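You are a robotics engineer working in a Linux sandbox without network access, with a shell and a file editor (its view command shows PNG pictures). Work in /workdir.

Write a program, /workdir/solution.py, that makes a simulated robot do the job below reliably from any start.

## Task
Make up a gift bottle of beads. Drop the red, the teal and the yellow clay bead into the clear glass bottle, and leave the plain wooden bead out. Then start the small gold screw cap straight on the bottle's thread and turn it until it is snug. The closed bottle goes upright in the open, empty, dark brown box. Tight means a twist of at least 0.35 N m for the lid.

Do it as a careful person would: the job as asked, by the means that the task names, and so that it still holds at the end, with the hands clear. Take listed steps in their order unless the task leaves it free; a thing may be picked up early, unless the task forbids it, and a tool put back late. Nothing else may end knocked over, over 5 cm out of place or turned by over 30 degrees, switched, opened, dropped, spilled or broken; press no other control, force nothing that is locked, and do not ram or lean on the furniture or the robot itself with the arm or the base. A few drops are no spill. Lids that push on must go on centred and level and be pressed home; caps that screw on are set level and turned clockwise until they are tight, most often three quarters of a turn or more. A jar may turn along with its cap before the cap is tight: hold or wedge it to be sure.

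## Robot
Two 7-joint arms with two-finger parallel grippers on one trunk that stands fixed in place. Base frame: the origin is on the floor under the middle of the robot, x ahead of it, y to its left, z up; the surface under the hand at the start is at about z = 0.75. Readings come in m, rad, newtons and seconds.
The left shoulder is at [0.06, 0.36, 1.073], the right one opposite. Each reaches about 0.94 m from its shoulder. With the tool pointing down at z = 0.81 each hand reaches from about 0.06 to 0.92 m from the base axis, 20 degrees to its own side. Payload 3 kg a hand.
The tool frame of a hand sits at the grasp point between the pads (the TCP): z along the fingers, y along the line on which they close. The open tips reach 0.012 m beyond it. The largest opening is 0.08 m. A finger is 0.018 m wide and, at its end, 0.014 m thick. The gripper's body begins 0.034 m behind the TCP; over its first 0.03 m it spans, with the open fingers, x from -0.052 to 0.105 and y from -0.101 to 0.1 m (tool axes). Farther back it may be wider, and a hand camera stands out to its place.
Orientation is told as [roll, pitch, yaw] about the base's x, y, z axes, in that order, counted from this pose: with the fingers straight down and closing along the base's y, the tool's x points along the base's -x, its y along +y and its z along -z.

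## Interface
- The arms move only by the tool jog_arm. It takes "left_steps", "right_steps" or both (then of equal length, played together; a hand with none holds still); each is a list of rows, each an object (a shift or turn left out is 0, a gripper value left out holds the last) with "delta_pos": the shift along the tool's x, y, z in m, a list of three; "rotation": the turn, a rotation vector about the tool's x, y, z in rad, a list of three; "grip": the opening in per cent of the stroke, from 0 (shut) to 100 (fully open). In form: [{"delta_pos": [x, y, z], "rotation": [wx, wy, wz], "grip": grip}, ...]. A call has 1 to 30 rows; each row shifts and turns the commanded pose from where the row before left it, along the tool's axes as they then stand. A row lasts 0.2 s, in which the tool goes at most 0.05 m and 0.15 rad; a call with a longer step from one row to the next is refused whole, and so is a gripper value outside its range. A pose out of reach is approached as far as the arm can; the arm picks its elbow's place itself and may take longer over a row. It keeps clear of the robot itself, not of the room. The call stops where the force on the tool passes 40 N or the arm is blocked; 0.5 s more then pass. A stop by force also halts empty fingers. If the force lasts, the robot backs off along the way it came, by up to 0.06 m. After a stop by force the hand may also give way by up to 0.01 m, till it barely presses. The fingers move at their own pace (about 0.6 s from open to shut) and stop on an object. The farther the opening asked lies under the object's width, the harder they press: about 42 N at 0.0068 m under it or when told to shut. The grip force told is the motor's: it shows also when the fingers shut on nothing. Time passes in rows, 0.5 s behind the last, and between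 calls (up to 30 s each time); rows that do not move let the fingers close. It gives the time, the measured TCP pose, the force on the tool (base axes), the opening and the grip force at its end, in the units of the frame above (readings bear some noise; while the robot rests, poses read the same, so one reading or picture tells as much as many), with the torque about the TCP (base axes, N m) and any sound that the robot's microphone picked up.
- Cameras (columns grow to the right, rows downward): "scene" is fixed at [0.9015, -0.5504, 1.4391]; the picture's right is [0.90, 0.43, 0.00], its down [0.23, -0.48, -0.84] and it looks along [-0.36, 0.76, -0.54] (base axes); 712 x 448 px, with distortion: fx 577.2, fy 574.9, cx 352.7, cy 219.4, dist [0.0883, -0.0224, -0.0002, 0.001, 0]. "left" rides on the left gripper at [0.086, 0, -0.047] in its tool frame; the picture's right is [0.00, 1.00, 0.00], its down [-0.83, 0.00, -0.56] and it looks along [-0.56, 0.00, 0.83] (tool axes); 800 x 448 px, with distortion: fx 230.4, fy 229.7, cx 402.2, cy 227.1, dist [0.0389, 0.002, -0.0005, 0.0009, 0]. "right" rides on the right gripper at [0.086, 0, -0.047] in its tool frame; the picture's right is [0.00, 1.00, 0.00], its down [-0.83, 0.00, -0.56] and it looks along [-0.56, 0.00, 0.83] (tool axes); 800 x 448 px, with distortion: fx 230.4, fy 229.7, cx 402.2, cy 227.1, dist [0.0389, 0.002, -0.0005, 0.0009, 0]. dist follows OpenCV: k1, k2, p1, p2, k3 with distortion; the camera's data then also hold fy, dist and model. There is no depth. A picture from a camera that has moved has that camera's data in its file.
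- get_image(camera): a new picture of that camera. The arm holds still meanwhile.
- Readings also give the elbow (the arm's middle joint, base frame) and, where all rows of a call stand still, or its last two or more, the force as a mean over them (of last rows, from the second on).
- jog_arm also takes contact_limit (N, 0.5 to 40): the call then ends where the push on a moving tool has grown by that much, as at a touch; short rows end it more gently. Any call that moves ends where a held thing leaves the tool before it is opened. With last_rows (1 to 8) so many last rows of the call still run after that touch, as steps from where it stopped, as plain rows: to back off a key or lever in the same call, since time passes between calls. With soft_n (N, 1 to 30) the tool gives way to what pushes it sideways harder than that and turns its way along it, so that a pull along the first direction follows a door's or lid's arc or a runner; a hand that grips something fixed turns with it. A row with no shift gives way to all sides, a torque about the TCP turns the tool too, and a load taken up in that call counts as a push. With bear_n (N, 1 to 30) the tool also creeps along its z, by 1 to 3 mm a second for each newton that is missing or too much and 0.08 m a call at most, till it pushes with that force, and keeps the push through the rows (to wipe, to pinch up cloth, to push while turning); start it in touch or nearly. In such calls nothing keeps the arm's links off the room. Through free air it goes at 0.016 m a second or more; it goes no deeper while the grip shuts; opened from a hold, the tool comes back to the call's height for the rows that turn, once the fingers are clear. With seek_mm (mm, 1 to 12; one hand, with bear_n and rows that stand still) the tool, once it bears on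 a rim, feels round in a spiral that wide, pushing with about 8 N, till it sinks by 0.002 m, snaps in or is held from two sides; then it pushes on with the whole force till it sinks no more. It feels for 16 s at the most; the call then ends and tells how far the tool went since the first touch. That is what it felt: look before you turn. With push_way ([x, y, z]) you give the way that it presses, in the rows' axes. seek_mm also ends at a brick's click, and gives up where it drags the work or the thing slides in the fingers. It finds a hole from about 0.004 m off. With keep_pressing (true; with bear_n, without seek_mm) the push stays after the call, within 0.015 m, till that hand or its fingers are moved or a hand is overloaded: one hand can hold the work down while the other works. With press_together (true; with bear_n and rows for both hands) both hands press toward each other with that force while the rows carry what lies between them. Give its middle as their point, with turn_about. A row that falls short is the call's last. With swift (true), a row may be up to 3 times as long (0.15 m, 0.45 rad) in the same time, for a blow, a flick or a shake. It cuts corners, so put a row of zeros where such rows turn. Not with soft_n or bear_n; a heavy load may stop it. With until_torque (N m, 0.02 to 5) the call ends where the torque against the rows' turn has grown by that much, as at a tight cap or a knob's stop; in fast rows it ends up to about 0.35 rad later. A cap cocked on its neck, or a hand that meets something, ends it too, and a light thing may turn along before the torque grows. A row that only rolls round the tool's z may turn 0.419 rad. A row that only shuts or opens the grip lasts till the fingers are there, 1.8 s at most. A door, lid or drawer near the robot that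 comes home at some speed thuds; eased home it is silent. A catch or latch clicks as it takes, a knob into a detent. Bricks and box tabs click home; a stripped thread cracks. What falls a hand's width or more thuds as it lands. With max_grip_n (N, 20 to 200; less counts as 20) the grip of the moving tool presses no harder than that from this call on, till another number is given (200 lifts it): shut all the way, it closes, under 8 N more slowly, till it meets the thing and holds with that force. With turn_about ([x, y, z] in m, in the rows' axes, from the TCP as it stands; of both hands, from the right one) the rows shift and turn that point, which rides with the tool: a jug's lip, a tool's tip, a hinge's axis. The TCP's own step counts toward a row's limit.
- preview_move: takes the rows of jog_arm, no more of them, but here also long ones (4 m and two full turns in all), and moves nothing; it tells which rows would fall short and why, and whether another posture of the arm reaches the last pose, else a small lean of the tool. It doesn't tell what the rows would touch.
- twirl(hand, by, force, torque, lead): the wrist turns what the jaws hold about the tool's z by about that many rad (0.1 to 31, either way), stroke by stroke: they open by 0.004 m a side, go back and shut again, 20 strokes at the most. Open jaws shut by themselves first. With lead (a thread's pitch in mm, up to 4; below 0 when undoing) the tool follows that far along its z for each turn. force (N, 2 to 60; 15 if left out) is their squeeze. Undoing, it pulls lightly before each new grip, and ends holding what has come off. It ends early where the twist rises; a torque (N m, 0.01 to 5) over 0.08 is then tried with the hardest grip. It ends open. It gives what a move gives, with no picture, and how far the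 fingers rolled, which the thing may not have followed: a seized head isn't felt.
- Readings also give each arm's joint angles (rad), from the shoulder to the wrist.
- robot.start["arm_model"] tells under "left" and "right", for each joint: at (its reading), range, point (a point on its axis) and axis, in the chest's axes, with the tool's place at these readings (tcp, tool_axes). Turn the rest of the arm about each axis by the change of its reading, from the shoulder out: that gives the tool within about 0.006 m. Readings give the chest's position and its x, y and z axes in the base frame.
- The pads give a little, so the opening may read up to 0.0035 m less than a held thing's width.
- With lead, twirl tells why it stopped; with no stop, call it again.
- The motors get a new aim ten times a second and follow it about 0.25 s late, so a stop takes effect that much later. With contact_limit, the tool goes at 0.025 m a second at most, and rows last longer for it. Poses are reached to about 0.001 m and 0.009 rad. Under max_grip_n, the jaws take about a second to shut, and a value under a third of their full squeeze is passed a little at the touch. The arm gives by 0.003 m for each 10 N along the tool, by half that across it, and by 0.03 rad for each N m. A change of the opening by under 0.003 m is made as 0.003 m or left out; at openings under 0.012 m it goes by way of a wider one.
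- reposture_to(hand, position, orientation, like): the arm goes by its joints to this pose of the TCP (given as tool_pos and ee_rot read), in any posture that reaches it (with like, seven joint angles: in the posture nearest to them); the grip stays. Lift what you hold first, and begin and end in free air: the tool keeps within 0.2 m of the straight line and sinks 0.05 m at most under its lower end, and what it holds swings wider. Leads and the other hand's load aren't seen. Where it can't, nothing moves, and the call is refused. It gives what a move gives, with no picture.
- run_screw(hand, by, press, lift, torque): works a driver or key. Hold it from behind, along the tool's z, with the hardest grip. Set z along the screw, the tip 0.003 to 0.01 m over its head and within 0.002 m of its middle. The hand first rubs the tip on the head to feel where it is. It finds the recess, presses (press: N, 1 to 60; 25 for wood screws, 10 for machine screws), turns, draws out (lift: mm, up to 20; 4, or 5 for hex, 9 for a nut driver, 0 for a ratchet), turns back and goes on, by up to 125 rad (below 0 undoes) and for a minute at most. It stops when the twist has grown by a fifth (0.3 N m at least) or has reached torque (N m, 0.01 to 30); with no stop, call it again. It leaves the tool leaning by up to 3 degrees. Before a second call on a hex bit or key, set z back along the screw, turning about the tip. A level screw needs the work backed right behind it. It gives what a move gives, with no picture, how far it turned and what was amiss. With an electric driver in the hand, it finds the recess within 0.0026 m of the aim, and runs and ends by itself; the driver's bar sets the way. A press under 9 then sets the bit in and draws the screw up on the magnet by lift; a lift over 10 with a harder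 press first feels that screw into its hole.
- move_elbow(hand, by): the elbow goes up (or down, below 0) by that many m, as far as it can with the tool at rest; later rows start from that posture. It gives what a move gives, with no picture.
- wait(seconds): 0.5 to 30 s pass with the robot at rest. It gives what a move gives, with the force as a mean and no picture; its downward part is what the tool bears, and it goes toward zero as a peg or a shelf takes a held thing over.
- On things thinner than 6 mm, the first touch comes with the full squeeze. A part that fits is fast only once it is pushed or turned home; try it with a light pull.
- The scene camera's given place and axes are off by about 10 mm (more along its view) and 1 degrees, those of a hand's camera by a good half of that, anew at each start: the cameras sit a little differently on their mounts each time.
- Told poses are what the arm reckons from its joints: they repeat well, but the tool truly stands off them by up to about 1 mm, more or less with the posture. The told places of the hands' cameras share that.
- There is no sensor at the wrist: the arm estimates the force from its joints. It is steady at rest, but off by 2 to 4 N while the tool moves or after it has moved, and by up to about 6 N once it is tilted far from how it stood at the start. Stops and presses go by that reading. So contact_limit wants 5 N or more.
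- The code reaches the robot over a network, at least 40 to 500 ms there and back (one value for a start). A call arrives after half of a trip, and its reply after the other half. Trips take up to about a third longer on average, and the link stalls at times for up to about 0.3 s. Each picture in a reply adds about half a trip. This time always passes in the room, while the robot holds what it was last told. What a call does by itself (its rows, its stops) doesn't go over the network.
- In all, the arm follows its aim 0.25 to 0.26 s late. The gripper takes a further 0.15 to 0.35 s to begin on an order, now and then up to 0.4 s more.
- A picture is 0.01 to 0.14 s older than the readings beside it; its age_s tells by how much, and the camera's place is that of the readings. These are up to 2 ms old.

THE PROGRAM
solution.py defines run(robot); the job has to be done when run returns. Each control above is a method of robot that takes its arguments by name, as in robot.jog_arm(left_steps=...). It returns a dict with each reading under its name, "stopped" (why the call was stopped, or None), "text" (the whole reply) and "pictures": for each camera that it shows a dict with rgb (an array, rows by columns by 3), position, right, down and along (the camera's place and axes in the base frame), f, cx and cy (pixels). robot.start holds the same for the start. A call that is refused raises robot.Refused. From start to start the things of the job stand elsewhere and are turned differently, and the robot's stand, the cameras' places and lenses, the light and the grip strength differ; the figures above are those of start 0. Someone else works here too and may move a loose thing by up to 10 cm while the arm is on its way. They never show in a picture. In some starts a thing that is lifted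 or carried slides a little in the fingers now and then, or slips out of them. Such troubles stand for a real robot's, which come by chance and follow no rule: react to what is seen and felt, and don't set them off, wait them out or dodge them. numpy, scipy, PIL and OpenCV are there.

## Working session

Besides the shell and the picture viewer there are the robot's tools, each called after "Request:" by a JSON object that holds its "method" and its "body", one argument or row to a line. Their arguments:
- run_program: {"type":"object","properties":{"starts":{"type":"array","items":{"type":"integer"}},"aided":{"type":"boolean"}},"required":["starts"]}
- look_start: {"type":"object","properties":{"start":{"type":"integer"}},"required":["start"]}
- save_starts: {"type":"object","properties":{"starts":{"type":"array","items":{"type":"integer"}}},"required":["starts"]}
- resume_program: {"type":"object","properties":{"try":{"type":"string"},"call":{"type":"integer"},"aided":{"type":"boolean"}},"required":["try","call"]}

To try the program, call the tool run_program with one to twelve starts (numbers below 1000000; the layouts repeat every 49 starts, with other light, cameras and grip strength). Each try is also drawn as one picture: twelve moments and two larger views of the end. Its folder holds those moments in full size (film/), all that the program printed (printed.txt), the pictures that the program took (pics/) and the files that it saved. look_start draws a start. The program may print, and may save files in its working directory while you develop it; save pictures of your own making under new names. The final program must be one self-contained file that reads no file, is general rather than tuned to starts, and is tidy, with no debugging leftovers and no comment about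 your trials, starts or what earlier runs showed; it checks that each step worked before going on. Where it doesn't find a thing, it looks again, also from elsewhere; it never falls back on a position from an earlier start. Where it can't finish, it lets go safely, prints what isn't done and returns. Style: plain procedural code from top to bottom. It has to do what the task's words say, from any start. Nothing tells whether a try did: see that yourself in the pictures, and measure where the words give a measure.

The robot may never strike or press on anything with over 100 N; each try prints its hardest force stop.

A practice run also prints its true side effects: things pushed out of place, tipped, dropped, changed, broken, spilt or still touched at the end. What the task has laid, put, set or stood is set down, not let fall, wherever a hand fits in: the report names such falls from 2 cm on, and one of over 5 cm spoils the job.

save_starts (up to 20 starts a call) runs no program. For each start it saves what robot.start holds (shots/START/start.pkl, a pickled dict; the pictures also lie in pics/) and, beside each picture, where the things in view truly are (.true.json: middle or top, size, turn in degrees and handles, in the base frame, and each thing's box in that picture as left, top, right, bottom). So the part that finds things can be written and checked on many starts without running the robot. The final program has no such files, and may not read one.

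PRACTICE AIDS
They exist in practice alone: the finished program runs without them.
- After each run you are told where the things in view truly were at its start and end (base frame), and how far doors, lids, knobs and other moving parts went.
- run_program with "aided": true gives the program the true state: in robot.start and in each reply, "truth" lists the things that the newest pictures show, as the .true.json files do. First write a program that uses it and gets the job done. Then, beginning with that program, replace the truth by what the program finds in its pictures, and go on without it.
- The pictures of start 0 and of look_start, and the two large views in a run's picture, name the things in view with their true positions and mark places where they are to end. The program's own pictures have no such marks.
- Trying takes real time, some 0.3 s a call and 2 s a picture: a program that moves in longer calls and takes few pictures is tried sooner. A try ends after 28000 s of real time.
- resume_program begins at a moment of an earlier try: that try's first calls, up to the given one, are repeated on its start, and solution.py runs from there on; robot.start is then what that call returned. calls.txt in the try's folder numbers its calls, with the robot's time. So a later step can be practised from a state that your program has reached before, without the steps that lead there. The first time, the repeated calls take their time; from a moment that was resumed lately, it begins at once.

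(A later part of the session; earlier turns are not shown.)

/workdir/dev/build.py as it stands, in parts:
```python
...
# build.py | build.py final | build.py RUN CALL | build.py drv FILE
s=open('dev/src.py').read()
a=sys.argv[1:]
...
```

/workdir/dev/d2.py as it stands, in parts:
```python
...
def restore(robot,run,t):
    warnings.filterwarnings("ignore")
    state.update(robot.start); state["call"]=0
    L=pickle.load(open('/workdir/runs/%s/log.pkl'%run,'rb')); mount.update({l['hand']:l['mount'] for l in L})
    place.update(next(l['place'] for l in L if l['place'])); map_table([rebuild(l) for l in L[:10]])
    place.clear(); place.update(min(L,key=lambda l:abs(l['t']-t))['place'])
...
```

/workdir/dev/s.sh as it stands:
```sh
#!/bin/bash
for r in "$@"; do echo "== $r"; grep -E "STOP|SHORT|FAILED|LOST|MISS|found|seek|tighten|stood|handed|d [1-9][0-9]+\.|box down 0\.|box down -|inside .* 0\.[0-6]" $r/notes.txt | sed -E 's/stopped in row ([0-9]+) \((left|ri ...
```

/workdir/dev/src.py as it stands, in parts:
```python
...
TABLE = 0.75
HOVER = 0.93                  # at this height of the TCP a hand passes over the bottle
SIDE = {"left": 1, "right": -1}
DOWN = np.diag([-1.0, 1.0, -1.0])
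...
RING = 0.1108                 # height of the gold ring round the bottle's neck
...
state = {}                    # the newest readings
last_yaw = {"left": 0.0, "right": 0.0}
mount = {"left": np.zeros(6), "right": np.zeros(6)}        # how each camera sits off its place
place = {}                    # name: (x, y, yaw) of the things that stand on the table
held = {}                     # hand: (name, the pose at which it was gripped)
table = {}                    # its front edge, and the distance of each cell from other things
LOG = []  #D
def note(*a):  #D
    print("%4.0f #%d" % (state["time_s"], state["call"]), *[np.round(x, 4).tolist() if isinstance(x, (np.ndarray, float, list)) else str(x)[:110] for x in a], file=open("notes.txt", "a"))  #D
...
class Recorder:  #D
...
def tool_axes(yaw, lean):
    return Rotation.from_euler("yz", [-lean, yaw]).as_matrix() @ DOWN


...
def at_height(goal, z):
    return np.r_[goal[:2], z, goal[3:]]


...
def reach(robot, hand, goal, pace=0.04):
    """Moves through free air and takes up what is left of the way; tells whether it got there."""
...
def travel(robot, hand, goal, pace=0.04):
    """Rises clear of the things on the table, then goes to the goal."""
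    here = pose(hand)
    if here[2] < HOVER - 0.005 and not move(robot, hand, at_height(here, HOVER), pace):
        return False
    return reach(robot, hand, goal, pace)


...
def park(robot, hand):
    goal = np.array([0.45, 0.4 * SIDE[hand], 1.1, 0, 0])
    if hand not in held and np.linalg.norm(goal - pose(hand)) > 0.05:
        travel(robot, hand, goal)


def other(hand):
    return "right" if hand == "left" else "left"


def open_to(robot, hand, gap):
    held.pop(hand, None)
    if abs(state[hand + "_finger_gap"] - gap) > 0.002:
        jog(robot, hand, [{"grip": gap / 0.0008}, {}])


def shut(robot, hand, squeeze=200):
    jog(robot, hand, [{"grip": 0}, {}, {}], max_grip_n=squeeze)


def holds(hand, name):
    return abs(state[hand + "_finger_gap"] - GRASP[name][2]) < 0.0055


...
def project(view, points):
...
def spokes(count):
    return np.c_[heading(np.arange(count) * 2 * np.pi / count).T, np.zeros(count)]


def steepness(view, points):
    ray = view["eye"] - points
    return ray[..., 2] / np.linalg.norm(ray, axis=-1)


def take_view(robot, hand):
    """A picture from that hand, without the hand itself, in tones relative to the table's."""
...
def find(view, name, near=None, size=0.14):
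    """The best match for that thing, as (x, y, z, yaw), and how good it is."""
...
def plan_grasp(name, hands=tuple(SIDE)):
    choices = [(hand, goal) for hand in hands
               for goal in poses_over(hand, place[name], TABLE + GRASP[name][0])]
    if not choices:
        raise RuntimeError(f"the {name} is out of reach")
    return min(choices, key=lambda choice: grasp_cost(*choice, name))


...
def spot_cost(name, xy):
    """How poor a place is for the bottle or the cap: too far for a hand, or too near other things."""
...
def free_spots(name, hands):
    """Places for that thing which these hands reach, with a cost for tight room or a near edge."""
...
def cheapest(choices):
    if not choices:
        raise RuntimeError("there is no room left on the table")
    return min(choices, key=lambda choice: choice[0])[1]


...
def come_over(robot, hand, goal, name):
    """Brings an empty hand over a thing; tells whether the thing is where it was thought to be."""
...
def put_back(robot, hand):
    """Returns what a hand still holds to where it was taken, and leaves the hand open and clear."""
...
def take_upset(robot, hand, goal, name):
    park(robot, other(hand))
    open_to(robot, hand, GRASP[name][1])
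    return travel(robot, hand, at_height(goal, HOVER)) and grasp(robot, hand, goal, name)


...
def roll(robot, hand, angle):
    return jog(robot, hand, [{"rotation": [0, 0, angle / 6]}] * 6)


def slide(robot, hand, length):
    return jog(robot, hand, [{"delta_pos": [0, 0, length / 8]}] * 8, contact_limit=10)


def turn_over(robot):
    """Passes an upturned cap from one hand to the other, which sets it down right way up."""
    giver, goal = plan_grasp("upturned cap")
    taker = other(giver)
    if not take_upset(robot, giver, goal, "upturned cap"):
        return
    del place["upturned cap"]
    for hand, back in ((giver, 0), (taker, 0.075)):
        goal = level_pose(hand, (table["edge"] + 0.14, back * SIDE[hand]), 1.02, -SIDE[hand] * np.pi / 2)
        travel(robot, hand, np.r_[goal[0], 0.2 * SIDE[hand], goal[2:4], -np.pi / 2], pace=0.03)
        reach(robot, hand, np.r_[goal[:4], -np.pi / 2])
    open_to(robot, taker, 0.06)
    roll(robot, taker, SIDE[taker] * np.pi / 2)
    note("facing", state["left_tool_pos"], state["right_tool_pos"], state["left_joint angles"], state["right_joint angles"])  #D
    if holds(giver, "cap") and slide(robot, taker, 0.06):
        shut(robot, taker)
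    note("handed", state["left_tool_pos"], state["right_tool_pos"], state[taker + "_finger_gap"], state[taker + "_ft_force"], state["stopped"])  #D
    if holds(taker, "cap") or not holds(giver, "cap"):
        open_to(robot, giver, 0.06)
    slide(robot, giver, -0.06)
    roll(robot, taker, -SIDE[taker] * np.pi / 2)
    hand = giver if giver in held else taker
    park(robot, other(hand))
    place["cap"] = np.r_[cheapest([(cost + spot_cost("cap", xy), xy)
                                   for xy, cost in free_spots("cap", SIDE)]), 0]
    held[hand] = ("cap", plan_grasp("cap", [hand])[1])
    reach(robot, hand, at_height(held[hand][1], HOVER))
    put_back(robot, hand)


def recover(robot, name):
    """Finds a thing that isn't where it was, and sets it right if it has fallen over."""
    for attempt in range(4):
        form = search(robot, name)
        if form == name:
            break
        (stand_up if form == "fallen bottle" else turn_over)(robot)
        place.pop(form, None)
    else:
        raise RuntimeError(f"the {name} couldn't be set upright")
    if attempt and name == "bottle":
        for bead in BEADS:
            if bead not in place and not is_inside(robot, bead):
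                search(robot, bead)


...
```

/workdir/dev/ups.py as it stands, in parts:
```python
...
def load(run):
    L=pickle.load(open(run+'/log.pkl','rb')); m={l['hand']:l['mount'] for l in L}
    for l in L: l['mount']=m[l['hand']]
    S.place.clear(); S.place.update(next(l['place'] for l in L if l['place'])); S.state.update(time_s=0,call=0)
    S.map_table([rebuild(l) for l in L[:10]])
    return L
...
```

```bash
cd /workdir && cp dev/src.py dev/src_030.py && python - <<'E'
s=open('dev/src.py').read()
a=s.index('def turn_over(robot):'); b=s.index('def recover(robot, name):')
s=s[:a]+'''def face_other(robot, hand, back):
    """Lays a hand level over the middle of the table, so that it points at the other one."""
    quarter = SIDE[hand] * np.pi / 2
    goal = np.array([table["edge"] + 0.14, back * SIDE[hand], 1.02, quarter, -np.pi / 2])
    aside = np.r_[goal[0], 0.2 * SIDE[hand], goal[2:]]
    return (travel(robot, hand, np.r_[aside[:3], quarter / 4, 0], pace=0.03)
            and reach(robot, hand, aside) and reach(robot, hand, goal))


def hand_over(robot, giver, taker):
    """The taker grips the cap from the other side, with its fingers across the giver's."""
    roll(robot, taker, SIDE[taker] * np.pi / 2)
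    note("facing", state["left_tool_pos"], state["right_tool_pos"], state["left_joint angles"], state["right_joint angles"])  #D
    if giver in held and slide(robot, taker, 0.06):
        shut(robot, taker)
    note("handed", state["left_tool_pos"], state["right_tool_pos"], state[taker + "_finger_gap"], state[taker + "_ft_force"], state["stopped"])  #D
    if holds(taker, "cap"):
        held[taker] = held[giver]
    open_to(robot, giver if taker in held else taker, 0.06)
    slide(robot, giver, -0.06)
    roll(robot, taker, -SIDE[taker] * np.pi / 2)


def turn_over(robot):
    """Passes an upturned cap from one hand to the other, which sets it down right way up."""
    giver, goal = plan_grasp("upturned cap")
    taker = other(giver)
    if not take_upset(robot, giver, goal, "upturned cap"):
        return
    del place["upturned cap"]
    open_to(robot, taker, 0.06)
    if face_other(robot, giver, 0) and giver in held and face_other(robot, taker, 0.075):
        hand_over(robot, giver, taker)
    for hand in SIDE:
        park(robot, hand)
    for hand in list(held):
        xy = cheapest([(cost + spot_cost("cap", xy), xy) for xy, cost in free_spots("cap", SIDE)])
        place["cap"] = np.r_[xy, 0]
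        goal = plan_grasp("cap", [hand])[1]
        held[hand] = ("cap", goal)
        reach(robot, hand, at_height(goal, HOVER))
        put_back(robot, hand)


'''+s[b:]
open('dev/src.py','w').write(s)
E
cat dev/d2.py; cat dev/build.py
```

```text
def rebuild(l):
    v=dict(l); pic=l['lens']
    red,green,blue=cv2.split(np.log(pic['rgb'].astype(np.float32)+8))
    v['tone']=np.dstack([green,red-green,blue-green])
    set_mount(v,mount[v['hand']])
    grid=plane((0.56,-0.6),(0.77,0.6),0.004,TABLE)
    v['tone']-=np.nanmedian(sample(v,grid)[steepness(v,grid)>0.45],0)
    return v
def restore(robot,run,t):
    warnings.filterwarnings("ignore")
    state.update(robot.start); state["call"]=0
    L=pickle.load(open('/workdir/runs/%s/log.pkl'%run,'rb')); mount.update({l['hand']:l['mount'] for l in L})
    place.update(next(l['place'] for l in L if l['place'])); map_table([rebuild(l) for l in L[:10]])
    place.clear(); place.update(min(L,key=lambda l:abs(l['t']-t))['place'])
def run(robot):
    robot=Recorder(robot)
    restore(robot,*WHAT[:2])
    try:
        release(robot,"left",0.08)
        recover(robot,WHAT[2])
    finally: pickle.dump(LOG, open("log.pkl", "wb"))
import sys,re
# build.py | build.py final | build.py RUN CALL | build.py drv FILE
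s=open('dev/src.py').read()
a=sys.argv[1:]
if a==['final']:
    s=''.join(l for l in s.splitlines(True) if not l.rstrip().endswith('#D')).replace('#F ','')
elif a and a[0]=='drv':
    s+='\n'+open(a[1]).read()
elif a:
    s=s.replace('RESUME = None','RESUME = (%r, %s)'%(a[0],a[1]))
open('solution.py','w').write(s); compile(s,'solution.py','exec')
```

```bash
cd /workdir && python - <<'E'
s=open('dev/src.py').read()
s=s.replace('held[taker] = held[giver]','held[taker] = ("cap", None)')
open('dev/src.py','w').write(s)
E
cat > dev/d3.py <<'E'
exec(open('/workdir/dev/d2.py').read().split('def run(')[0])
def run(robot):
    robot=Recorder(robot)
    restore(robot,'030_start9',490)
    try:
        place.pop("cap",None)
        place["upturned cap"]=np.array([0.6508,-0.0524,0])
        turn_over(robot)
        note("after", dict(held).keys())
        come_over(robot,*plan_grasp("cap"),"cap")
    finally: pickle.dump(LOG, open("log.pkl", "wb"))
E
python dev/build.py drv dev/d3.py
```

```text
(no output)
```

Request:
{"method": "resume_program", "body": {
  "try": "030_start9",
  "call": 360,
  "aided": true
}}

```text
start 9: the program ran to its end; ended at 616 s after 38 calls; force stops 0; side effects: none; picture: runs/031_start9/film.png
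truly, at the start (base frame, m): clay bead middle [0.541, -0.032, 0.758], turned 75.0 degrees; gift bottle middle [0.744, 0.022, 0.814], turned 77.0 degrees; clay bead middle [0.749, -0.045, 0.758], turned -98.0 degrees; clay bead middle [0.718, -0.405, 0.758], turned 120.0 degrees; kraft gift box inside top [0.585, 0.28, 0.752], turned -87.0 degrees; kraft gift box middle [0.585, 0.28, 0.765], turned -87.0 degrees; wood bead middle [0.59, -0.33, 0.758], turned 0.0 degrees; lid middle [0.67, 0.05, 0.758], turned 0.0 degrees
truly, at the end (base frame, m): clay bead middle [0.567, -0.152, 0.762], turned 103.0 degrees; gift bottle middle [0.577, -0.161, 0.814], turned 83.0 degrees; clay bead middle [0.586, -0.176, 0.764], turned -172.0 degrees; clay bead middle [0.594, -0.157, 0.764], turned -21.0 degrees; kraft gift box inside top [0.585, 0.28, 0.752], turned -87.0 degrees; lid middle [0.668, -0.025, 0.758], turned 14.0 degrees; badge front middle [0.82, -0.08, 0.754], turned -90.0 degrees; badge back middle [0.82, -0.16, 0.753], turned -90.0 degrees; badge front middle [0.88, -0.08, 0.754], turned -90.0 degrees; wooden plaque middle [0.815, 0.165, 0.756], turned -90.0 degrees; wooden rosette middle [0.91, 0.04, 0.754], turned -90.0 degrees; badge back middle [0.88, -0.16, 0.753], turned -90.0 degrees; badge front middle [0.94, -0.08, 0.754], turned -90.0 degrees; separated paint bottle middle [0.895, 0.2, 0.8], turned -90.0 degrees; badge back middle [0.94, -0.16, 0.753], turned -90.0 degrees; plain card middle [0.85, -0.27, 0.75], turned -90.0 degrees
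truly, parts that move: glue gun trigger slides from 0 (shut) to 14 (open) mm: -0 at the start, -0 to -0 on the way, -0 at the end; glue gun base power switch turns from -7 (shut) to 7 (open) degrees: -7 at the start, -7 to -7 on the way, -7 at the end; roller embosser folder turns from 0 (shut) to 110 (open) degrees: -0 at the start, -0 to -0 on the way, -0 at the end; roller embosser plate slides from 0 (shut) to 250 (open) mm: 0 at the start, 0 to 0 on the way, 0 at the end; roller embosser roller turns from 0 (shut) to 360 (open) degrees: -0 at the start, -0 to -0 on the way, -0 at the end
```

```bash
cd /workdir && cat runs/031_start9/notes.txt | cut -c1-220; cat runs/031_start9/printed.txt
```

```text
 555 #11 grasp upturned cap left [0.6508, -0.0524, 0.7655, -1.5912, 0.0] gap 0.0387 F 28.4
 580 #22 facing [0.6475, -0.0001, 1.0197] [0.648, -0.0755, 1.0199] [0.298, 0.511, -0.019, 1.874, 1.782, 1.382, 0.738] [-0.827, 0.953, 1.203, 1.962, 1.04, 0.841, -0.723]
 585 #24 handed [0.6474, -0.0003, 1.0197] [0.6478, -0.0153, 1.02] 0.0387 [2.2, -1.9, 10.0] None
 610 #33 set down [0.668, -0.025, 0.7655, 0.7981, 0.0] [0.6685, -0.0247, 0.7668, 0.798, -0.002] stopped in row 28 (right hand): the force on the tool changed by as much as was asked; the commanded pose now 
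 614 #35 after dict_keys([])
 615 #38 see cap [0.667, -0.0253, 0.0] s 0.78 d 1.0 err [-1.0, -0.3]
```

```bash
cd /workdir && python dev/build.py
```

```text
(no output)
```

Request:
{"method": "run_program", "body": {
  "starts": [13,14,15,16,17,18,19,20,21],
  "aided": true
}}

```text
start 13: the program ran to its end; ended at 354 s after 200 calls; force stops 0; side effects: none; picture: runs/032_start13/film.png
truly, at the start (base frame, m): clay bead middle [0.553, 0.089, 0.758], turned 112.0 degrees; gift bottle middle [0.547, -0.059, 0.814], turned 138.0 degrees; clay bead middle [0.658, -0.22, 0.758], turned -170.0 degrees; clay bead middle [0.584, -0.196, 0.758], turned -95.0 degrees; kraft gift box inside top [0.584, 0.307, 0.752], turned 84.0 degrees; wood bead middle [0.59, -0.38, 0.758], turned 0.0 degrees; badge back middle [0.82, -0.21, 0.753], turned -90.0 degrees; kraft gift box middle [0.584, 0.307, 0.765], turned 84.0 degrees; plain card middle [0.85, -0.32, 0.75], turned -90.0 degrees; lid middle [0.67, 0.0, 0.758], turned 0.0 degrees
truly, at the end (base frame, m): clay bead middle [0.57, 0.318, 0.764], turned -67.0 degrees; gift bottle middle [0.585, 0.308, 0.816], turned 138.0 degrees; clay bead middle [0.572, 0.297, 0.764], turned 173.0 degrees; clay bead middle [0.591, 0.317, 0.766], turned 98.0 degrees; kraft gift box inside top [0.584, 0.307, 0.752], turned 84.0 degrees; lid middle [0.585, 0.308, 0.875], turned -103.0 degrees; wood bead middle [0.59, -0.38, 0.758], turned 0.0 degrees; kraft gift box middle [0.584, 0.307, 0.765], turned 84.0 degrees
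truly, parts that move: paint shaker power switch turns from -7 (shut) to 7 (open) degrees: -7 at the start, -7 to -7 on the way, -7 at the end
done

start 14: the program ran to its end; ended at 667 s after 403 calls; force stops 0; side effects: none; picture: runs/032_start14/film.png
truly, at the start (base frame, m): clay bead middle [0.626, 0.135, 0.758], turned 99.0 degrees; gift bottle middle [0.592, 0.011, 0.814], turned -84.0 degrees; clay bead middle [0.588, -0.457, 0.758], turned -53.0 degrees; clay bead middle [0.705, -0.055, 0.758], turned 33.0 degrees; kraft gift box inside top [0.723, 0.307, 0.752], turned 155.0 degrees; kraft gift box middle [0.723, 0.307, 0.765], turned 155.0 degrees; wood bead middle [0.64, -0.38, 0.758], turned 0.0 degrees; lid middle [0.72, 0.0, 0.758], turned 0.0 degrees
truly, at the end (base frame, m): clay bead middle [0.598, -0.126, 0.762], turned 109.0 degrees; gift bottle middle [0.597, -0.126, 0.814], turned -81.0 degrees; clay bead middle [0.656, -0.455, 0.758], turned -46.0 degrees; clay bead middle [0.705, -0.055, 0.758], turned 33.0 degrees; kraft gift box inside top [0.723, 0.307, 0.752], turned 155.0 degrees; wood bead middle [0.64, -0.38, 0.758], turned 0.0 degrees; kraft gift box middle [0.723, 0.307, 0.765], turned 155.0 degrees
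truly, parts that move: roller embosser folder turns from 0 (shut) to 110 (open) degrees: -0 at the start, -0 to -0 on the way, -0 at the end; roller embosser plate slides from 0 (shut) to 250 (open) mm: 0 at the start, 0 to 0 on the way, 0 at the end
not done: the teal bead didn't get into the bottle

start 15: the program ran to its end; ended at 358 s after 219 calls; force stops 0; side effects: none; picture: runs/032_start15/film.png
truly, at the start (base frame, m): clay bead middle [0.617, 0.051, 0.758], turned 157.0 degrees; gift bottle middle [0.594, -0.205, 0.814], turned 65.0 degrees; clay bead middle [0.651, 0.001, 0.758], turned -174.0 degrees; clay bead middle [0.768, -0.211, 0.758], turned 68.0 degrees; kraft gift box inside top [0.606, 0.172, 0.752], turned -14.0 degrees; wood bead middle [0.59, -0.33, 0.758], turned 0.0 degrees; kraft gift box middle [0.606, 0.172, 0.765], turned -14.0 degrees; lid middle [0.67, 0.05, 0.758], turned 0.0 degrees
truly, at the end (base frame, m): clay bead middle [0.619, 0.183, 0.766], turned 81.0 degrees; gift bottle middle [0.606, 0.171, 0.816], turned 55.0 degrees; clay bead middle [0.588, 0.179, 0.766], turned -114.0 degrees; clay bead middle [0.601, 0.168, 0.766], turned 59.0 degrees; kraft gift box inside top [0.606, 0.172, 0.752], turned -14.0 degrees; lid middle [0.606, 0.171, 0.875], turned 73.0 degrees; wood bead middle [0.59, -0.33, 0.758], turned 0.0 degrees; kraft gift box middle [0.606, 0.172, 0.765], turned -14.0 degrees
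truly, parts that move: glue gun trigger slides from 0 (shut) to 14 (open) mm: -0 at the start, -0 to -0 on the way, -0 at the end
done

start 16: the program ran to its end; ended at 387 s after 240 calls; force stops 0; side effects: none; picture: runs/032_start16/film.png
truly, at the start (base frame, m): clay bead middle [0.622, 0.032, 0.758], turned -98.0 degrees; gift bottle middle [0.698, -0.131, 0.814], turned 66.0 degrees; clay bead middle [0.623, -0.245, 0.758], turned -61.0 degrees; clay bead middle [0.688, -0.307, 0.758], turned 1.0 degrees; kraft gift box inside top [0.576, 0.266, 0.752], turned -122.0 degrees; wood bead middle [0.59, -0.33, 0.758], turned 0.0 degrees; kraft gift box middle [0.576, 0.266, 0.765], turned -122.0 degrees; lid middle [0.67, 0.05, 0.758], turned 0.0 degrees
truly, at the end (base frame, m): clay bead middle [0.578, 0.263, 0.764], turned 55.0 degrees; gift bottle middle [0.571, 0.267, 0.816], turned 63.0 degrees; clay bead middle [0.558, 0.256, 0.766], turned 85.0 degrees; clay bead middle [0.561, 0.279, 0.766], turned 154.0 degrees; kraft gift box inside top [0.574, 0.268, 0.752], turned -122.0 degrees; lid middle [0.571, 0.267, 0.875], turned 161.0 degrees; wood bead middle [0.59, -0.33, 0.758], turned 0.0 degrees; kraft gift box middle [0.574, 0.268, 0.765], turned -122.0 degrees
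truly, parts that move: glue gun trigger slides from 0 (shut) to 14 (open) mm: -0 at the start, -0 to -0 on the way, -0 at the end; roller embosser plate slides from 0 (shut) to 250 (open) mm: 0 at the start, 0 to 0 on the way, 0 at the end; roller embosser folder turns from 0 (shut) to 110 (open) degrees: -0 at the start, -0 to -0 on the way, -0 at the end
done

start 17: the program ran to its end; ended at 420 s after 229 calls; force stops 0; side effects: none; picture: runs/032_start17/film.png
truly, at the start (base frame, m): clay bead middle [0.583, -0.155, 0.758], turned -101.0 degrees; gift bottle middle [0.714, -0.111, 0.814], turned -164.0 degrees; clay bead middle [0.528, -0.307, 0.758], turned -142.0 degrees; clay bead middle [0.767, -0.222, 0.758], turned 111.0 degrees; kraft gift box inside top [0.557, 0.225, 0.752], turned 121.0 degrees; kraft gift box middle [0.557, 0.225, 0.765], turned 121.0 degrees; lid middle [0.67, 0.1, 0.758], turned 0.0 degrees; wood bead middle [0.59, -0.28, 0.758], turned 0.0 degrees
truly, at the end (base frame, m): clay bead middle [0.567, 0.237, 0.764], turned -121.0 degrees; gift bottle middle [0.559, 0.226, 0.816], turned -165.0 degrees; clay bead middle [0.559, 0.206, 0.766], turned 176.0 degrees; clay bead middle [0.545, 0.222, 0.764], turned -68.0 degrees; kraft gift box inside top [0.557, 0.225, 0.752], turned 121.0 degrees; lid middle [0.559, 0.226, 0.875], turned -162.0 degrees; wood bead middle [0.59, -0.28, 0.758], turned 0.0 degrees; kraft gift box middle [0.557, 0.225, 0.765], turned 121.0 degrees
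truly, parts that move: roller embosser plate slides from 0 (shut) to 250 (open) mm: 0 at the start, 0 to 0 on the way, 0 at the end; roller embosser folder turns from 0 (shut) to 110 (open) degrees: -0 at the start, -0 to -0 on the way, -0 at the end
done

start 18: the program ran to its end; ended at 321 s after 214 calls; force stops 0; side effects: none; picture: runs/032_start18/film.png
truly, at the start (base frame, m): clay bead middle [0.592, 0.189, 0.758], turned -97.0 degrees; gift bottle middle [0.757, -0.227, 0.814], turned -127.0 degrees; clay bead middle [0.734, -0.312, 0.758], turned 122.0 degrees; clay bead middle [0.623, -0.378, 0.758], turned 68.0 degrees; kraft gift box inside top [0.688, 0.398, 0.752], turned 51.0 degrees; lid middle [0.72, 0.05, 0.758], turned 0.0 degrees; wooden plaque middle [0.865, 0.165, 0.756], turned -90.0 degrees
truly, at the end (base frame, m): clay bead middle [0.68, 0.413, 0.764], turned -53.0 degrees; gift bottle middle [0.688, 0.397, 0.816], turned -126.0 degrees; clay bead middle [0.704, 0.387, 0.766], turned 4.0 degrees; clay bead middle [0.686, 0.378, 0.764], turned -37.0 degrees; kraft gift box inside top [0.688, 0.398, 0.752], turned 51.0 degrees; lid middle [0.688, 0.397, 0.875], turned 86.0 degrees; wood bead middle [0.64, -0.33, 0.758], turned 0.0 degrees; kraft gift box middle [0.688, 0.398, 0.765], turned 51.0 degrees
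truly, parts that move: roller embosser plate slides from 0 (shut) to 250 (open) mm: 0 at the start, 0 to 0 on the way, 0 at the end; roller embosser folder turns from 0 (shut) to 110 (open) degrees: -0 at the start, -0 to -0 on the way, -0 at the end
done

start 19: the program ran to its end; ended at 355 s after 201 calls; force stops 0; side effects: none; picture: runs/032_start19/film.png
truly, at the start (base frame, m): clay bead middle [0.757, -0.117, 0.758], turned 114.0 degrees; gift bottle middle [0.656, -0.158, 0.814], turned -4.0 degrees; clay bead middle [0.641, -0.308, 0.758], turned -99.0 degrees; clay bead middle [0.618, -0.474, 0.758], turned -81.0 degrees; kraft gift box inside top [0.643, 0.159, 0.752], turned 171.0 degrees; wood bead middle [0.59, -0.33, 0.758], turned 0.0 degrees; lid middle [0.67, 0.05, 0.758], turned 0.0 degrees; kraft gift box middle [0.643, 0.159, 0.765], turned 171.0 degrees
truly, at the end (base frame, m): clay bead middle [0.647, 0.157, 0.764], turned -54.0 degrees; gift bottle middle [0.643, 0.16, 0.816], turned -4.0 degrees; clay bead middle [0.649, 0.177, 0.766], turned -17.0 degrees; clay bead middle [0.63, 0.168, 0.766], turned -156.0 degrees; kraft gift box inside top [0.643, 0.159, 0.752], turned 171.0 degrees; wood bead middle [0.59, -0.33, 0.758], turned 0.0 degrees; lid middle [0.643, 0.16, 0.875], turned 91.0 degrees
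truly, parts that move: glue gun trigger slides from 0 (shut) to 14 (open) mm: -0 at the start, -0 to -0 on the way, -0 at the end; roller embosser plate slides from 0 (shut) to 250 (open) mm: 0 at the start, 0 to 0 on the way, 0 at the end; roller embosser folder turns from 0 (shut) to 110 (open) degrees: -0 at the start, -0 to -0 on the way, -0 at the end; roller embosser roller bearing slides from 0 (shut) to 5 (open) mm: -0 at the start, -0 to -0 on the way, -0 at the end; roller embosser roller turns from 0 (shut) to 360 (open) degrees: -0 at the start, -0 to -0 on the way, -0 at the end
done

start 20: the program ran to its end; ended at 400 s after 261 calls; force stops 0; side effects: none; picture: runs/032_start20/film.png
truly, at the start (base frame, m): clay bead middle [0.8, 0.016, 0.758], turned 105.0 degrees; gift bottle middle [0.601, -0.085, 0.814], turned 124.0 degrees; clay bead middle [0.544, -0.236, 0.758], turned 54.0 degrees; clay bead middle [0.756, -0.144, 0.758], turned -137.0 degrees; kraft gift box inside top [0.691, 0.187, 0.752], turned -91.0 degrees; wood bead middle [0.59, -0.38, 0.758], turned 0.0 degrees; kraft gift box middle [0.691, 0.187, 0.765], turned -91.0 degrees; lid middle [0.67, 0.0, 0.758], turned 0.0 degrees
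truly, at the end (base frame, m): clay bead middle [0.683, 0.172, 0.764], turned 79.0 degrees; gift bottle middle [0.691, 0.189, 0.816], turned 123.0 degrees; clay bead middle [0.696, 0.202, 0.764], turned -166.0 degrees; clay bead middle [0.675, 0.196, 0.766], turned -119.0 degrees; kraft gift box inside top [0.691, 0.187, 0.752], turned -91.0 degrees; wood bead middle [0.59, -0.38, 0.758], turned 0.0 degrees; lid middle [0.691, 0.189, 0.875], turned -69.0 degrees
truly, parts that move: paint shaker power switch turns from -7 (shut) to 7 (open) degrees: -7 at the start, -7 to -7 on the way, -7 at the end; glue gun base power switch turns from -7 (shut) to 7 (open) degrees: -7 at the start, -7 to -7 on the way, -7 at the end; glue gun trigger slides from 0 (shut) to 14 (open) mm: -0 at the start, -0 to -0 on the way, -0 at the end; resin lamp start button slides from 0 (shut) to 2 (open) mm: -0 at the start, -0 to -0 on the way, -0 at the end
done

start 21: the program ran to its end; ended at 335 s after 218 calls; force stops 0; side effects: none; picture: runs/032_start21/film.png
truly, at the start (base frame, m): clay bead middle [0.61, 0.233, 0.758], turned 12.0 degrees; gift bottle middle [0.745, -0.05, 0.814], turned -175.0 degrees; clay bead middle [0.584, -0.219, 0.758], turned -161.0 degrees; clay bead middle [0.677, -0.203, 0.758], turned 115.0 degrees; kraft gift box inside top [0.65, 0.425, 0.752], turned 151.0 degrees; wood bead middle [0.64, -0.28, 0.758], turned 0.0 degrees
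truly, at the end (base frame, m): clay bead middle [0.636, 0.41, 0.766], turned 153.0 degrees; gift bottle middle [0.649, 0.424, 0.816], turned -175.0 degrees; clay bead middle [0.632, 0.431, 0.766], turned -97.0 degrees; clay bead middle [0.66, 0.412, 0.764], turned -15.0 degrees; kraft gift box inside top [0.65, 0.425, 0.752], turned 151.0 degrees; lid middle [0.649, 0.424, 0.875], turned 160.0 degrees; kraft gift box middle [0.65, 0.425, 0.765], turned 151.0 degrees; wood bead middle [0.64, -0.28, 0.758], turned 0.0 degrees
done
```

```bash
cd /workdir && cut -c1-190 runs/032_start14/notes.txt | sed -n 1,70p
```

```text
  43 #34 survey {'bott': 8, 'cap': 10, 'box': 7, 'red ': 7, 'teal': 4, 'yell': 9} [6.3, 2.0, 6.2, 8.5, 5.5, 3.3, 10.1, -7.3, 8.4, 5.6, -5.1, 2.4] rms 0.46
  43 #34 edge 0.556
  72 #42 see bottle [0.5918, 0.0117, 0.0] s 0.49 d 1.4 err [-0.2, 0.7]
  72 #42 shift bottle to [0.611, -0.145] lift 0.008
  80 #46 grasp bottle left [0.5918, 0.0117, 0.872, -0.5803, 0.0] gap 0.0335 F 26.2
  87 #51 set down [0.6119, -0.1449, 0.872, -0.5803, 0.0] [0.6118, -0.1453, 0.8815, -0.583, 0.001] stopped in row 3 (left hand): the force on the tool changed by as much as was asked; the com
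  94 #57 see bottle [0.5969, -0.1257, 0.0] s 0.49 d 24.4 err [-0.1, 0.3]
 102 #62 see red bead [0.6259, 0.1349, 0.0] s 0.98 d 0.4 err [-0.1, -0.1]
 112 #64 grasp red bead left [0.6259, 0.1349, 0.7645, -0.3782, 0.0] gap 0.0198 F 17.9
 118 #69 held red bead ([-0.5, 0.2, 7.7], 0)
 118 #69 see bottle [0.5965, -0.1261, 0.0] s 0.49 d 0.6 err [-0.5, -0.1]
 122 #72 held red bead ([-1.2, 0.3, 7.7], 0)
 122 #72 see bottle [0.5971, -0.1263, 0.0] s 0.46 d 0.6 err [0.1, -0.3]
 125 #75 see bottle [0.5967, -0.1255, 0.0] s 0.48 d 0.9 err [-0.3, 0.5]
 125 #75 inside red bead 1.00
 137 #83 see teal bead [0.5886, -0.4573, 0.0] s 1.00 d 0.5 err [0.6, -0.3]
 147 #85 grasp teal bead right [0.5886, -0.4573, 0.7645, -0.1826, 0.0] gap 0.0194 F 17.9
 157 #92 held teal bead ([0.2, 0.4, 7.5], 1)
 157 #92 see bottle [0.5975, -0.1263, 0.0] s 0.48 d 1.1 err [0.5, -0.3]
 162 #97 held teal bead ([0.0, -0.5, 6.9], 0)
 162 #97 MISS bottle 0.08
 164 #99 held teal bead ([0.0, -0.7, 6.8], 0)
 164 #99 see bottle [0.5975, -0.1263, 0.0] s 0.48 d 0.0 err [0.5, -0.3]
 167 #101 held teal bead ([0.2, -0.6, 7.6], 0)
 167 #101 MISS bottle 0.06
 171 #106 held teal bead ([-0.1, -0.7, 7.4], 1)
 171 #106 see bottle [0.5975, -0.1265, 0.0] s 0.48 d 0.2 err [0.5, -0.5]
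 174 #108 held teal bead ([0.2, -0.5, 7.1], 0)
 174 #108 MISS bottle 0.07
 176 #110 held teal bead ([0.4, -0.7, 7.9], 0)
 176 #110 see bottle [0.5975, -0.1265, 0.0] s 0.47 d 0.0 err [0.5, -0.5]
 178 #112 held teal bead ([0.3, 0.3, 7.6], 0)
 178 #112 MISS bottle 0.04
 194 #116 set down [0.5886, -0.4573, 0.7645, -0.1826, 0.0] [0.5894, -0.4564, 0.7654, -0.182, 0.002] stopped in row 29 (right hand): the force on the tool changed by as much as was asked; the
 205 #123 see bottle [0.5975, -0.1261, 0.0] s 0.47 d 0.4 err [0.5, -0.1]
 207 #125 see bottle [0.5971, -0.1263, 0.0] s 0.48 d 0.4 err [0.1, -0.3]
 207 #125 inside teal bead 0.00
 212 #129 see bottle [0.5983, -0.1267, 0.0] s 0.50 d 1.3 err [1.3, -0.7]
 212 #129 inside teal bead 0.00
 216 #131 see bottle [0.5979, -0.1255, 0.0] s 0.47 d 1.3 err [0.9, 0.5]
 216 #131 inside teal bead 0.00
 224 #136 see teal bead [0.5898, -0.4571, 0.0] s 0.99 d 1.2 err [0.8, -0.1]
 235 #139 grasp teal bead right [0.5898, -0.4571, 0.7645, -0.182, 0.0] gap 0.0194 F 17.4
 242 #144 held teal bead ([0.6, -0.5, 6.5], 0)
 242 #144 see bottle [0.5973, -0.1261, 0.0] s 0.47 d 0.8 err [0.3, -0.1]
 248 #149 held teal bead ([0.2, -0.2, 6.6], 0)
 248 #149 MISS bottle 0.22
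 249 #151 held teal bead ([0.2, 0.3, 6.1], 0)
 249 #151 see bottle [0.5975, -0.1261, 0.0] s 0.47 d 0.2 err [0.5, -0.1]
 252 #153 held teal bead ([0.5, -0.1, 6.4], 1)
 252 #153 MISS bottle 0.12
 254 #155 held teal bead ([0.5, 0.0, 6.1], 1)
 254 #155 see bottle [0.5977, -0.1263, 0.0] s 0.46 d 0.3 err [0.7, -0.3]
 256 #157 held teal bead ([0.7, -0.9, 6.4], 1)
 256 #157 MISS bottle 0.04
 258 #159 held teal bead ([-0.2, -0.5, 6.0], 1)
 258 #159 see bottle [0.5973, -0.1263, 0.0] s 0.48 d 0.4 err [0.3, -0.3]
 264 #164 held teal bead ([0.5, -0.5, 6.8], 1)
 264 #164 MISS bottle 0.04
 281 #169 set down [0.5898, -0.4571, 0.7645, -0.182, 0.0] [0.5897, -0.4584, 0.7643, -0.183, -0.0] stopped in row 29 (right hand): the force on the tool changed by as much as was asked; the c
 291 #176 see bottle [0.5975, -0.1263, 0.0] s 0.48 d 0.2 err [0.5, -0.3]
 293 #178 see bottle [0.5971, -0.1261, 0.0] s 0.47 d 0.4 err [0.1, -0.1]
 293 #178 inside teal bead 0.00
 298 #182 see bottle [0.5985, -0.1265, 0.0] s 0.51 d 1.5 err [1.5, -0.5]
 298 #182 inside teal bead 0.00
 303 #185 see bottle [0.5979, -0.1259, 0.0] s 0.46 d 0.8 err [0.9, 0.1]
 303 #185 inside teal bead 0.00
 311 #190 see teal bead [0.5893, -0.459, 0.0] s 0.99 d 1.9 err [0.3, 0.0]
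 322 #193 grasp teal bead right [0.5893, -0.459, 0.7645, -0.1813, 0.0] gap 0.0194 F 18.1
 328 #197 held teal bead ([0.7, -0.5, 7.5], 0)
```

```bash
cd /workdir && dev/s.sh runs/032_start{13,15,16,17,18,19,20,21}
```

```text
== runs/032_start13
 255 #143 seek [0.5473 -0.0576 0.8835 0.888 0.002] [0.2 3.7 -9.6] stop3:it sank and bears agai
 300 #168 tighten ..0.57 0.65 shed 0.58 0.8809
 325 #183 MISS closed bottle 0.38
== runs/032_start15
  64 #40 see bottle [0.6364 -0.2817 0.0] s 0.57 d 87.2 err [-0.6 1.3]
 296 #175 tighten ..0.45 0.6 shed 0.53 0.8812
== runs/032_start16
 138 #82 GRASP FAILED teal bead [0.6211 -0.2448 0.765 0.691 -0.004] None
 143 #86 see teal bead [0.6456 -0.3363 0.0] s 0.98 d 95.0 err [-1.4 0.7]
 312 #186 tighten ..0.57 0.59 shed 0.64 0.8818
 350 #212 STOP left stop7:the held thing left th
 350 #212 LOST closed bottle [0.6256 0.0189 0.9144 0.997 -0.007]
 354 #217 see closed bottle [0.6383 -0.0248 0.0] s 0.85 d 45.6 err [-0.7 1.2]
== runs/032_start17
 107 #59 GRASP FAILED red bead [0.5819 -0.1546 0.765 0.375 -0.002] None
 113 #63 see red bead [0.5331 -0.241 0.0] s 0.98 d 98.9 err [-0.9 -0.0]
 327 #175 tighten [0.04 0.01 -0.0 0.05 0.01 -0.01 -0.08 -0.08] shed 0.05 0.881
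 361 #195 tighten ..0.42 0.67 shed 0.48 0.8815
== runs/032_start18
 272 #180 tighten ..0.54 0.6 shed 0.61 0.881
== runs/032_start19
 298 #165 tighten ..0.51 0.58 shed 0.63 0.8817
== runs/032_start20
 286 #172 tighten ..0.08 0.08 shed 0.00 0.8815
 313 #195 tighten ..0.06 0.03 shed 0.00 0.881
 349 #223 tighten ..0.54 0.63 shed 0.75 0.8808
== runs/032_start21
 284 #183 tighten ..0.45 0.6 shed 0.52 0.8809
```

```bash
cd /workdir && cat dev/lv.py; python dev/lv.py runs/032_start14 122 157 162 249
```

```text
import pickle,sys,numpy as np,cv2
# lv.py run  t0 t1 | i i i
L=pickle.load(open(sys.argv[1]+'/log.pkl','rb'))
idx=[int(np.argmin([abs(l['t']-float(a)) for l in L])) for a in sys.argv[2:]]
ims=[]
for i in idx:
    im=L[i]['lens']['rgb'][...,::-1].copy(); cv2.putText(im,'%s %.0f %s'%(L[i]['hand'],L[i]['t'],np.round(L[i]['pose'],2)),(5,20),0,0.6,(0,0,255),2); ims.append(im)
if len(ims)%2: ims.append(ims[0]*0)
cv2.imwrite('dev/m.png',np.vstack([np.hstack(ims[i:i+2]) for i in range(0,len(ims),2)]))
```

View /workdir/dev/m.png

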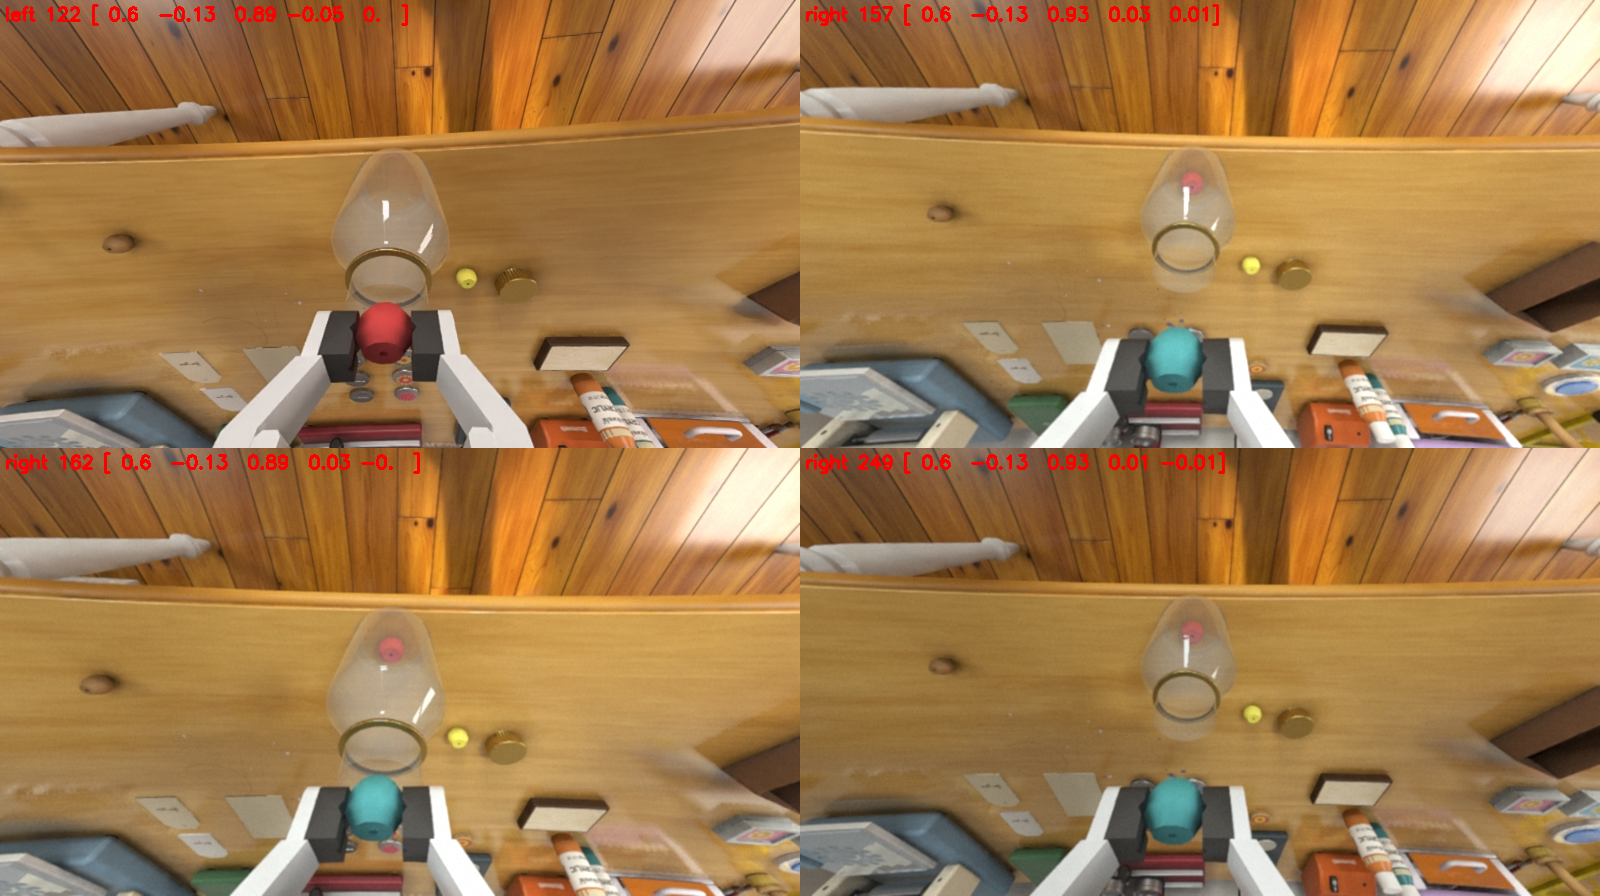

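```bash
cd /workdir && cat dev/ins.py; cat > dev/t1.py <<'E'
import sys,pickle,warnings; warnings.filterwarnings("ignore")
exec(open('dev/src.py').read())
L=pickle.load(open('runs/032_start14/log.pkl','rb'))
class R:
    def __init__(s,l): s.l=l
    def get_image(s,camera): return {"pictures":{camera:s.l['lens']}}
def re(l):
    h=l['hand']; mount[h]=l['mount']; last_yaw[h]=l['pose'][3]
    ax=tool_axes(*l['pose'][3:])
    state.update({h+'_tool_pos':l['pose'][:3],h+'_ee_rot':Rotation.from_matrix(ax@DOWN).as_euler('xyz'),h+'_finger_gap':l['gap'],'time_s':0,'call':0})
    return take_view(R(l),h)
if __name__=='__main__':
  ims=[]
  for t in (122,162):
    l=min(L,key=lambda l:abs(l['t']-t)); v=re(l)
    print(l['mount'], find(v,'bottle',l['place']['bottle'],0.016), find(v,'bottle',l['place']['bottle'],0.14), steepness(v,np.r_[l['place']['bottle'][:2],TABLE+RING]))
    im=l['lens']['rgb'][...,::-1].copy(); im[np.isnan(v['tone'][...,0])]//=3
    for p in project(v,np.r_[l['place']['bottle'][:2],TABLE+RING]+0.0185*spokes(24)): cv2.circle(im,tuple(int(x) for x in p),1,(0,0,255),-1)
    ims.append(im[150:,200:600])
  cv2.imwrite('dev/m.png',cv2.resize(np.hstack(ims),None,fx=1.6,fy=1.6))
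E
python dev/t1.py
```

```text
import pickle,sys,numpy as np,cv2,re,glob,warnings
warnings.filterwarnings("ignore")
sys.path.insert(0,'.')
import importlib.util
spec=importlib.util.spec_from_file_location('S','dev/src.py'); S=importlib.util.module_from_spec(spec); spec.loader.exec_module(S)
S.note=lambda *a:None
def rebuild(l):
    v=dict(l); pic=l['lens']
    red,green,blue=cv2.split(np.log(pic['rgb'].astype(np.float32)+8))
    v['tone']=np.dstack([green,red-green,blue-green])
    S.set_mount(v,np.zeros(6)); p=l['pose']; R=S.tool_axes(*p[3:])
    finger = np.array([(x, y + l['gap'] / 2, z) for x in (-0.013, 0.013) for y, z in ((-0.006, 0.018), (0.022, 0.018), (-0.004, -0.034), (0.04, -0.02))])
    body = np.array([(0.03, y, z) for y in (-0.1, 0, 0.1) for z in (-0.027, -0.06)])
    for part in (finger, finger * [1, -1, 1], body): S.blank(v, p[:3] + part @ R.T)
    S.set_mount(v,l['mount'])
    grid=S.plane((0.56,-0.6),(max(0.77,v['eye'][0]+0.12),0.6),0.004,S.TABLE)
    v['tone']-=np.nanmedian(S.sample(v,grid)[S.steepness(v,grid)>0.45],0)
    return v
def inside_views(run):
    L=pickle.load(open(run+'/log.pkl','rb'))
    for line in open(run+'/notes.txt'):
        m=re.match(r'\s*(\d+) (?:#\d+ )?inside (\w+ bead) ([\d.]+)',line)
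        if m:
            l=min(L,key=lambda l:abs(l['t']-float(m[1])))
            yield l,m[2],float(m[3])
if __name__=='__main__':
    tiles=[]
    for run in sys.argv[1:]:
        for l,name,s in list(inside_views(run))[:8]:
            c=S.project(l,np.r_[l['place']['bottle'][:2],0.775]).astype(int)
            im=cv2.copyMakeBorder(l['lens']['rgb'][...,::-1],60,60,60,60,0)
            t=cv2.resize(im[c[1]+15:c[1]+105,c[0]+15:c[0]+105],(225,225),interpolation=cv2.INTER_CUBIC)
            cv2.putText(t,'%s %s %.2f'%(run[-3:],name[:3],s),(3,15),0,0.5,(0,0,255),1); tiles.append(t)
    while len(tiles)%7: tiles.append(tiles[0]*0)
    cv2.imwrite('dev/m.png',np.vstack([np.hstack(tiles[i:i+7]) for i in range(0,len(tiles),7)]))
[0.00626576 0.00198969 0.00617813 0.00853706 0.00554415 0.00332976] (array([ 0.5971, -0.1263,  0.8608,  0.    ]), 0.4557265375076346) (array([ 0.5971, -0.1263,  0.8608,  0.    ]), 0.4557265375076346) 0.6832462010737608
[ 0.01013618 -0.00726195  0.00840665  0.00561894 -0.00509225  0.00242164] (array([ 0.5975, -0.1259,  0.8608,  0.    ]), 0.18152896660519113) (array([ 0.5355, -0.1533,  0.8608,  0.    ]), 0.07587621641273708) 0.6145650302431414
```

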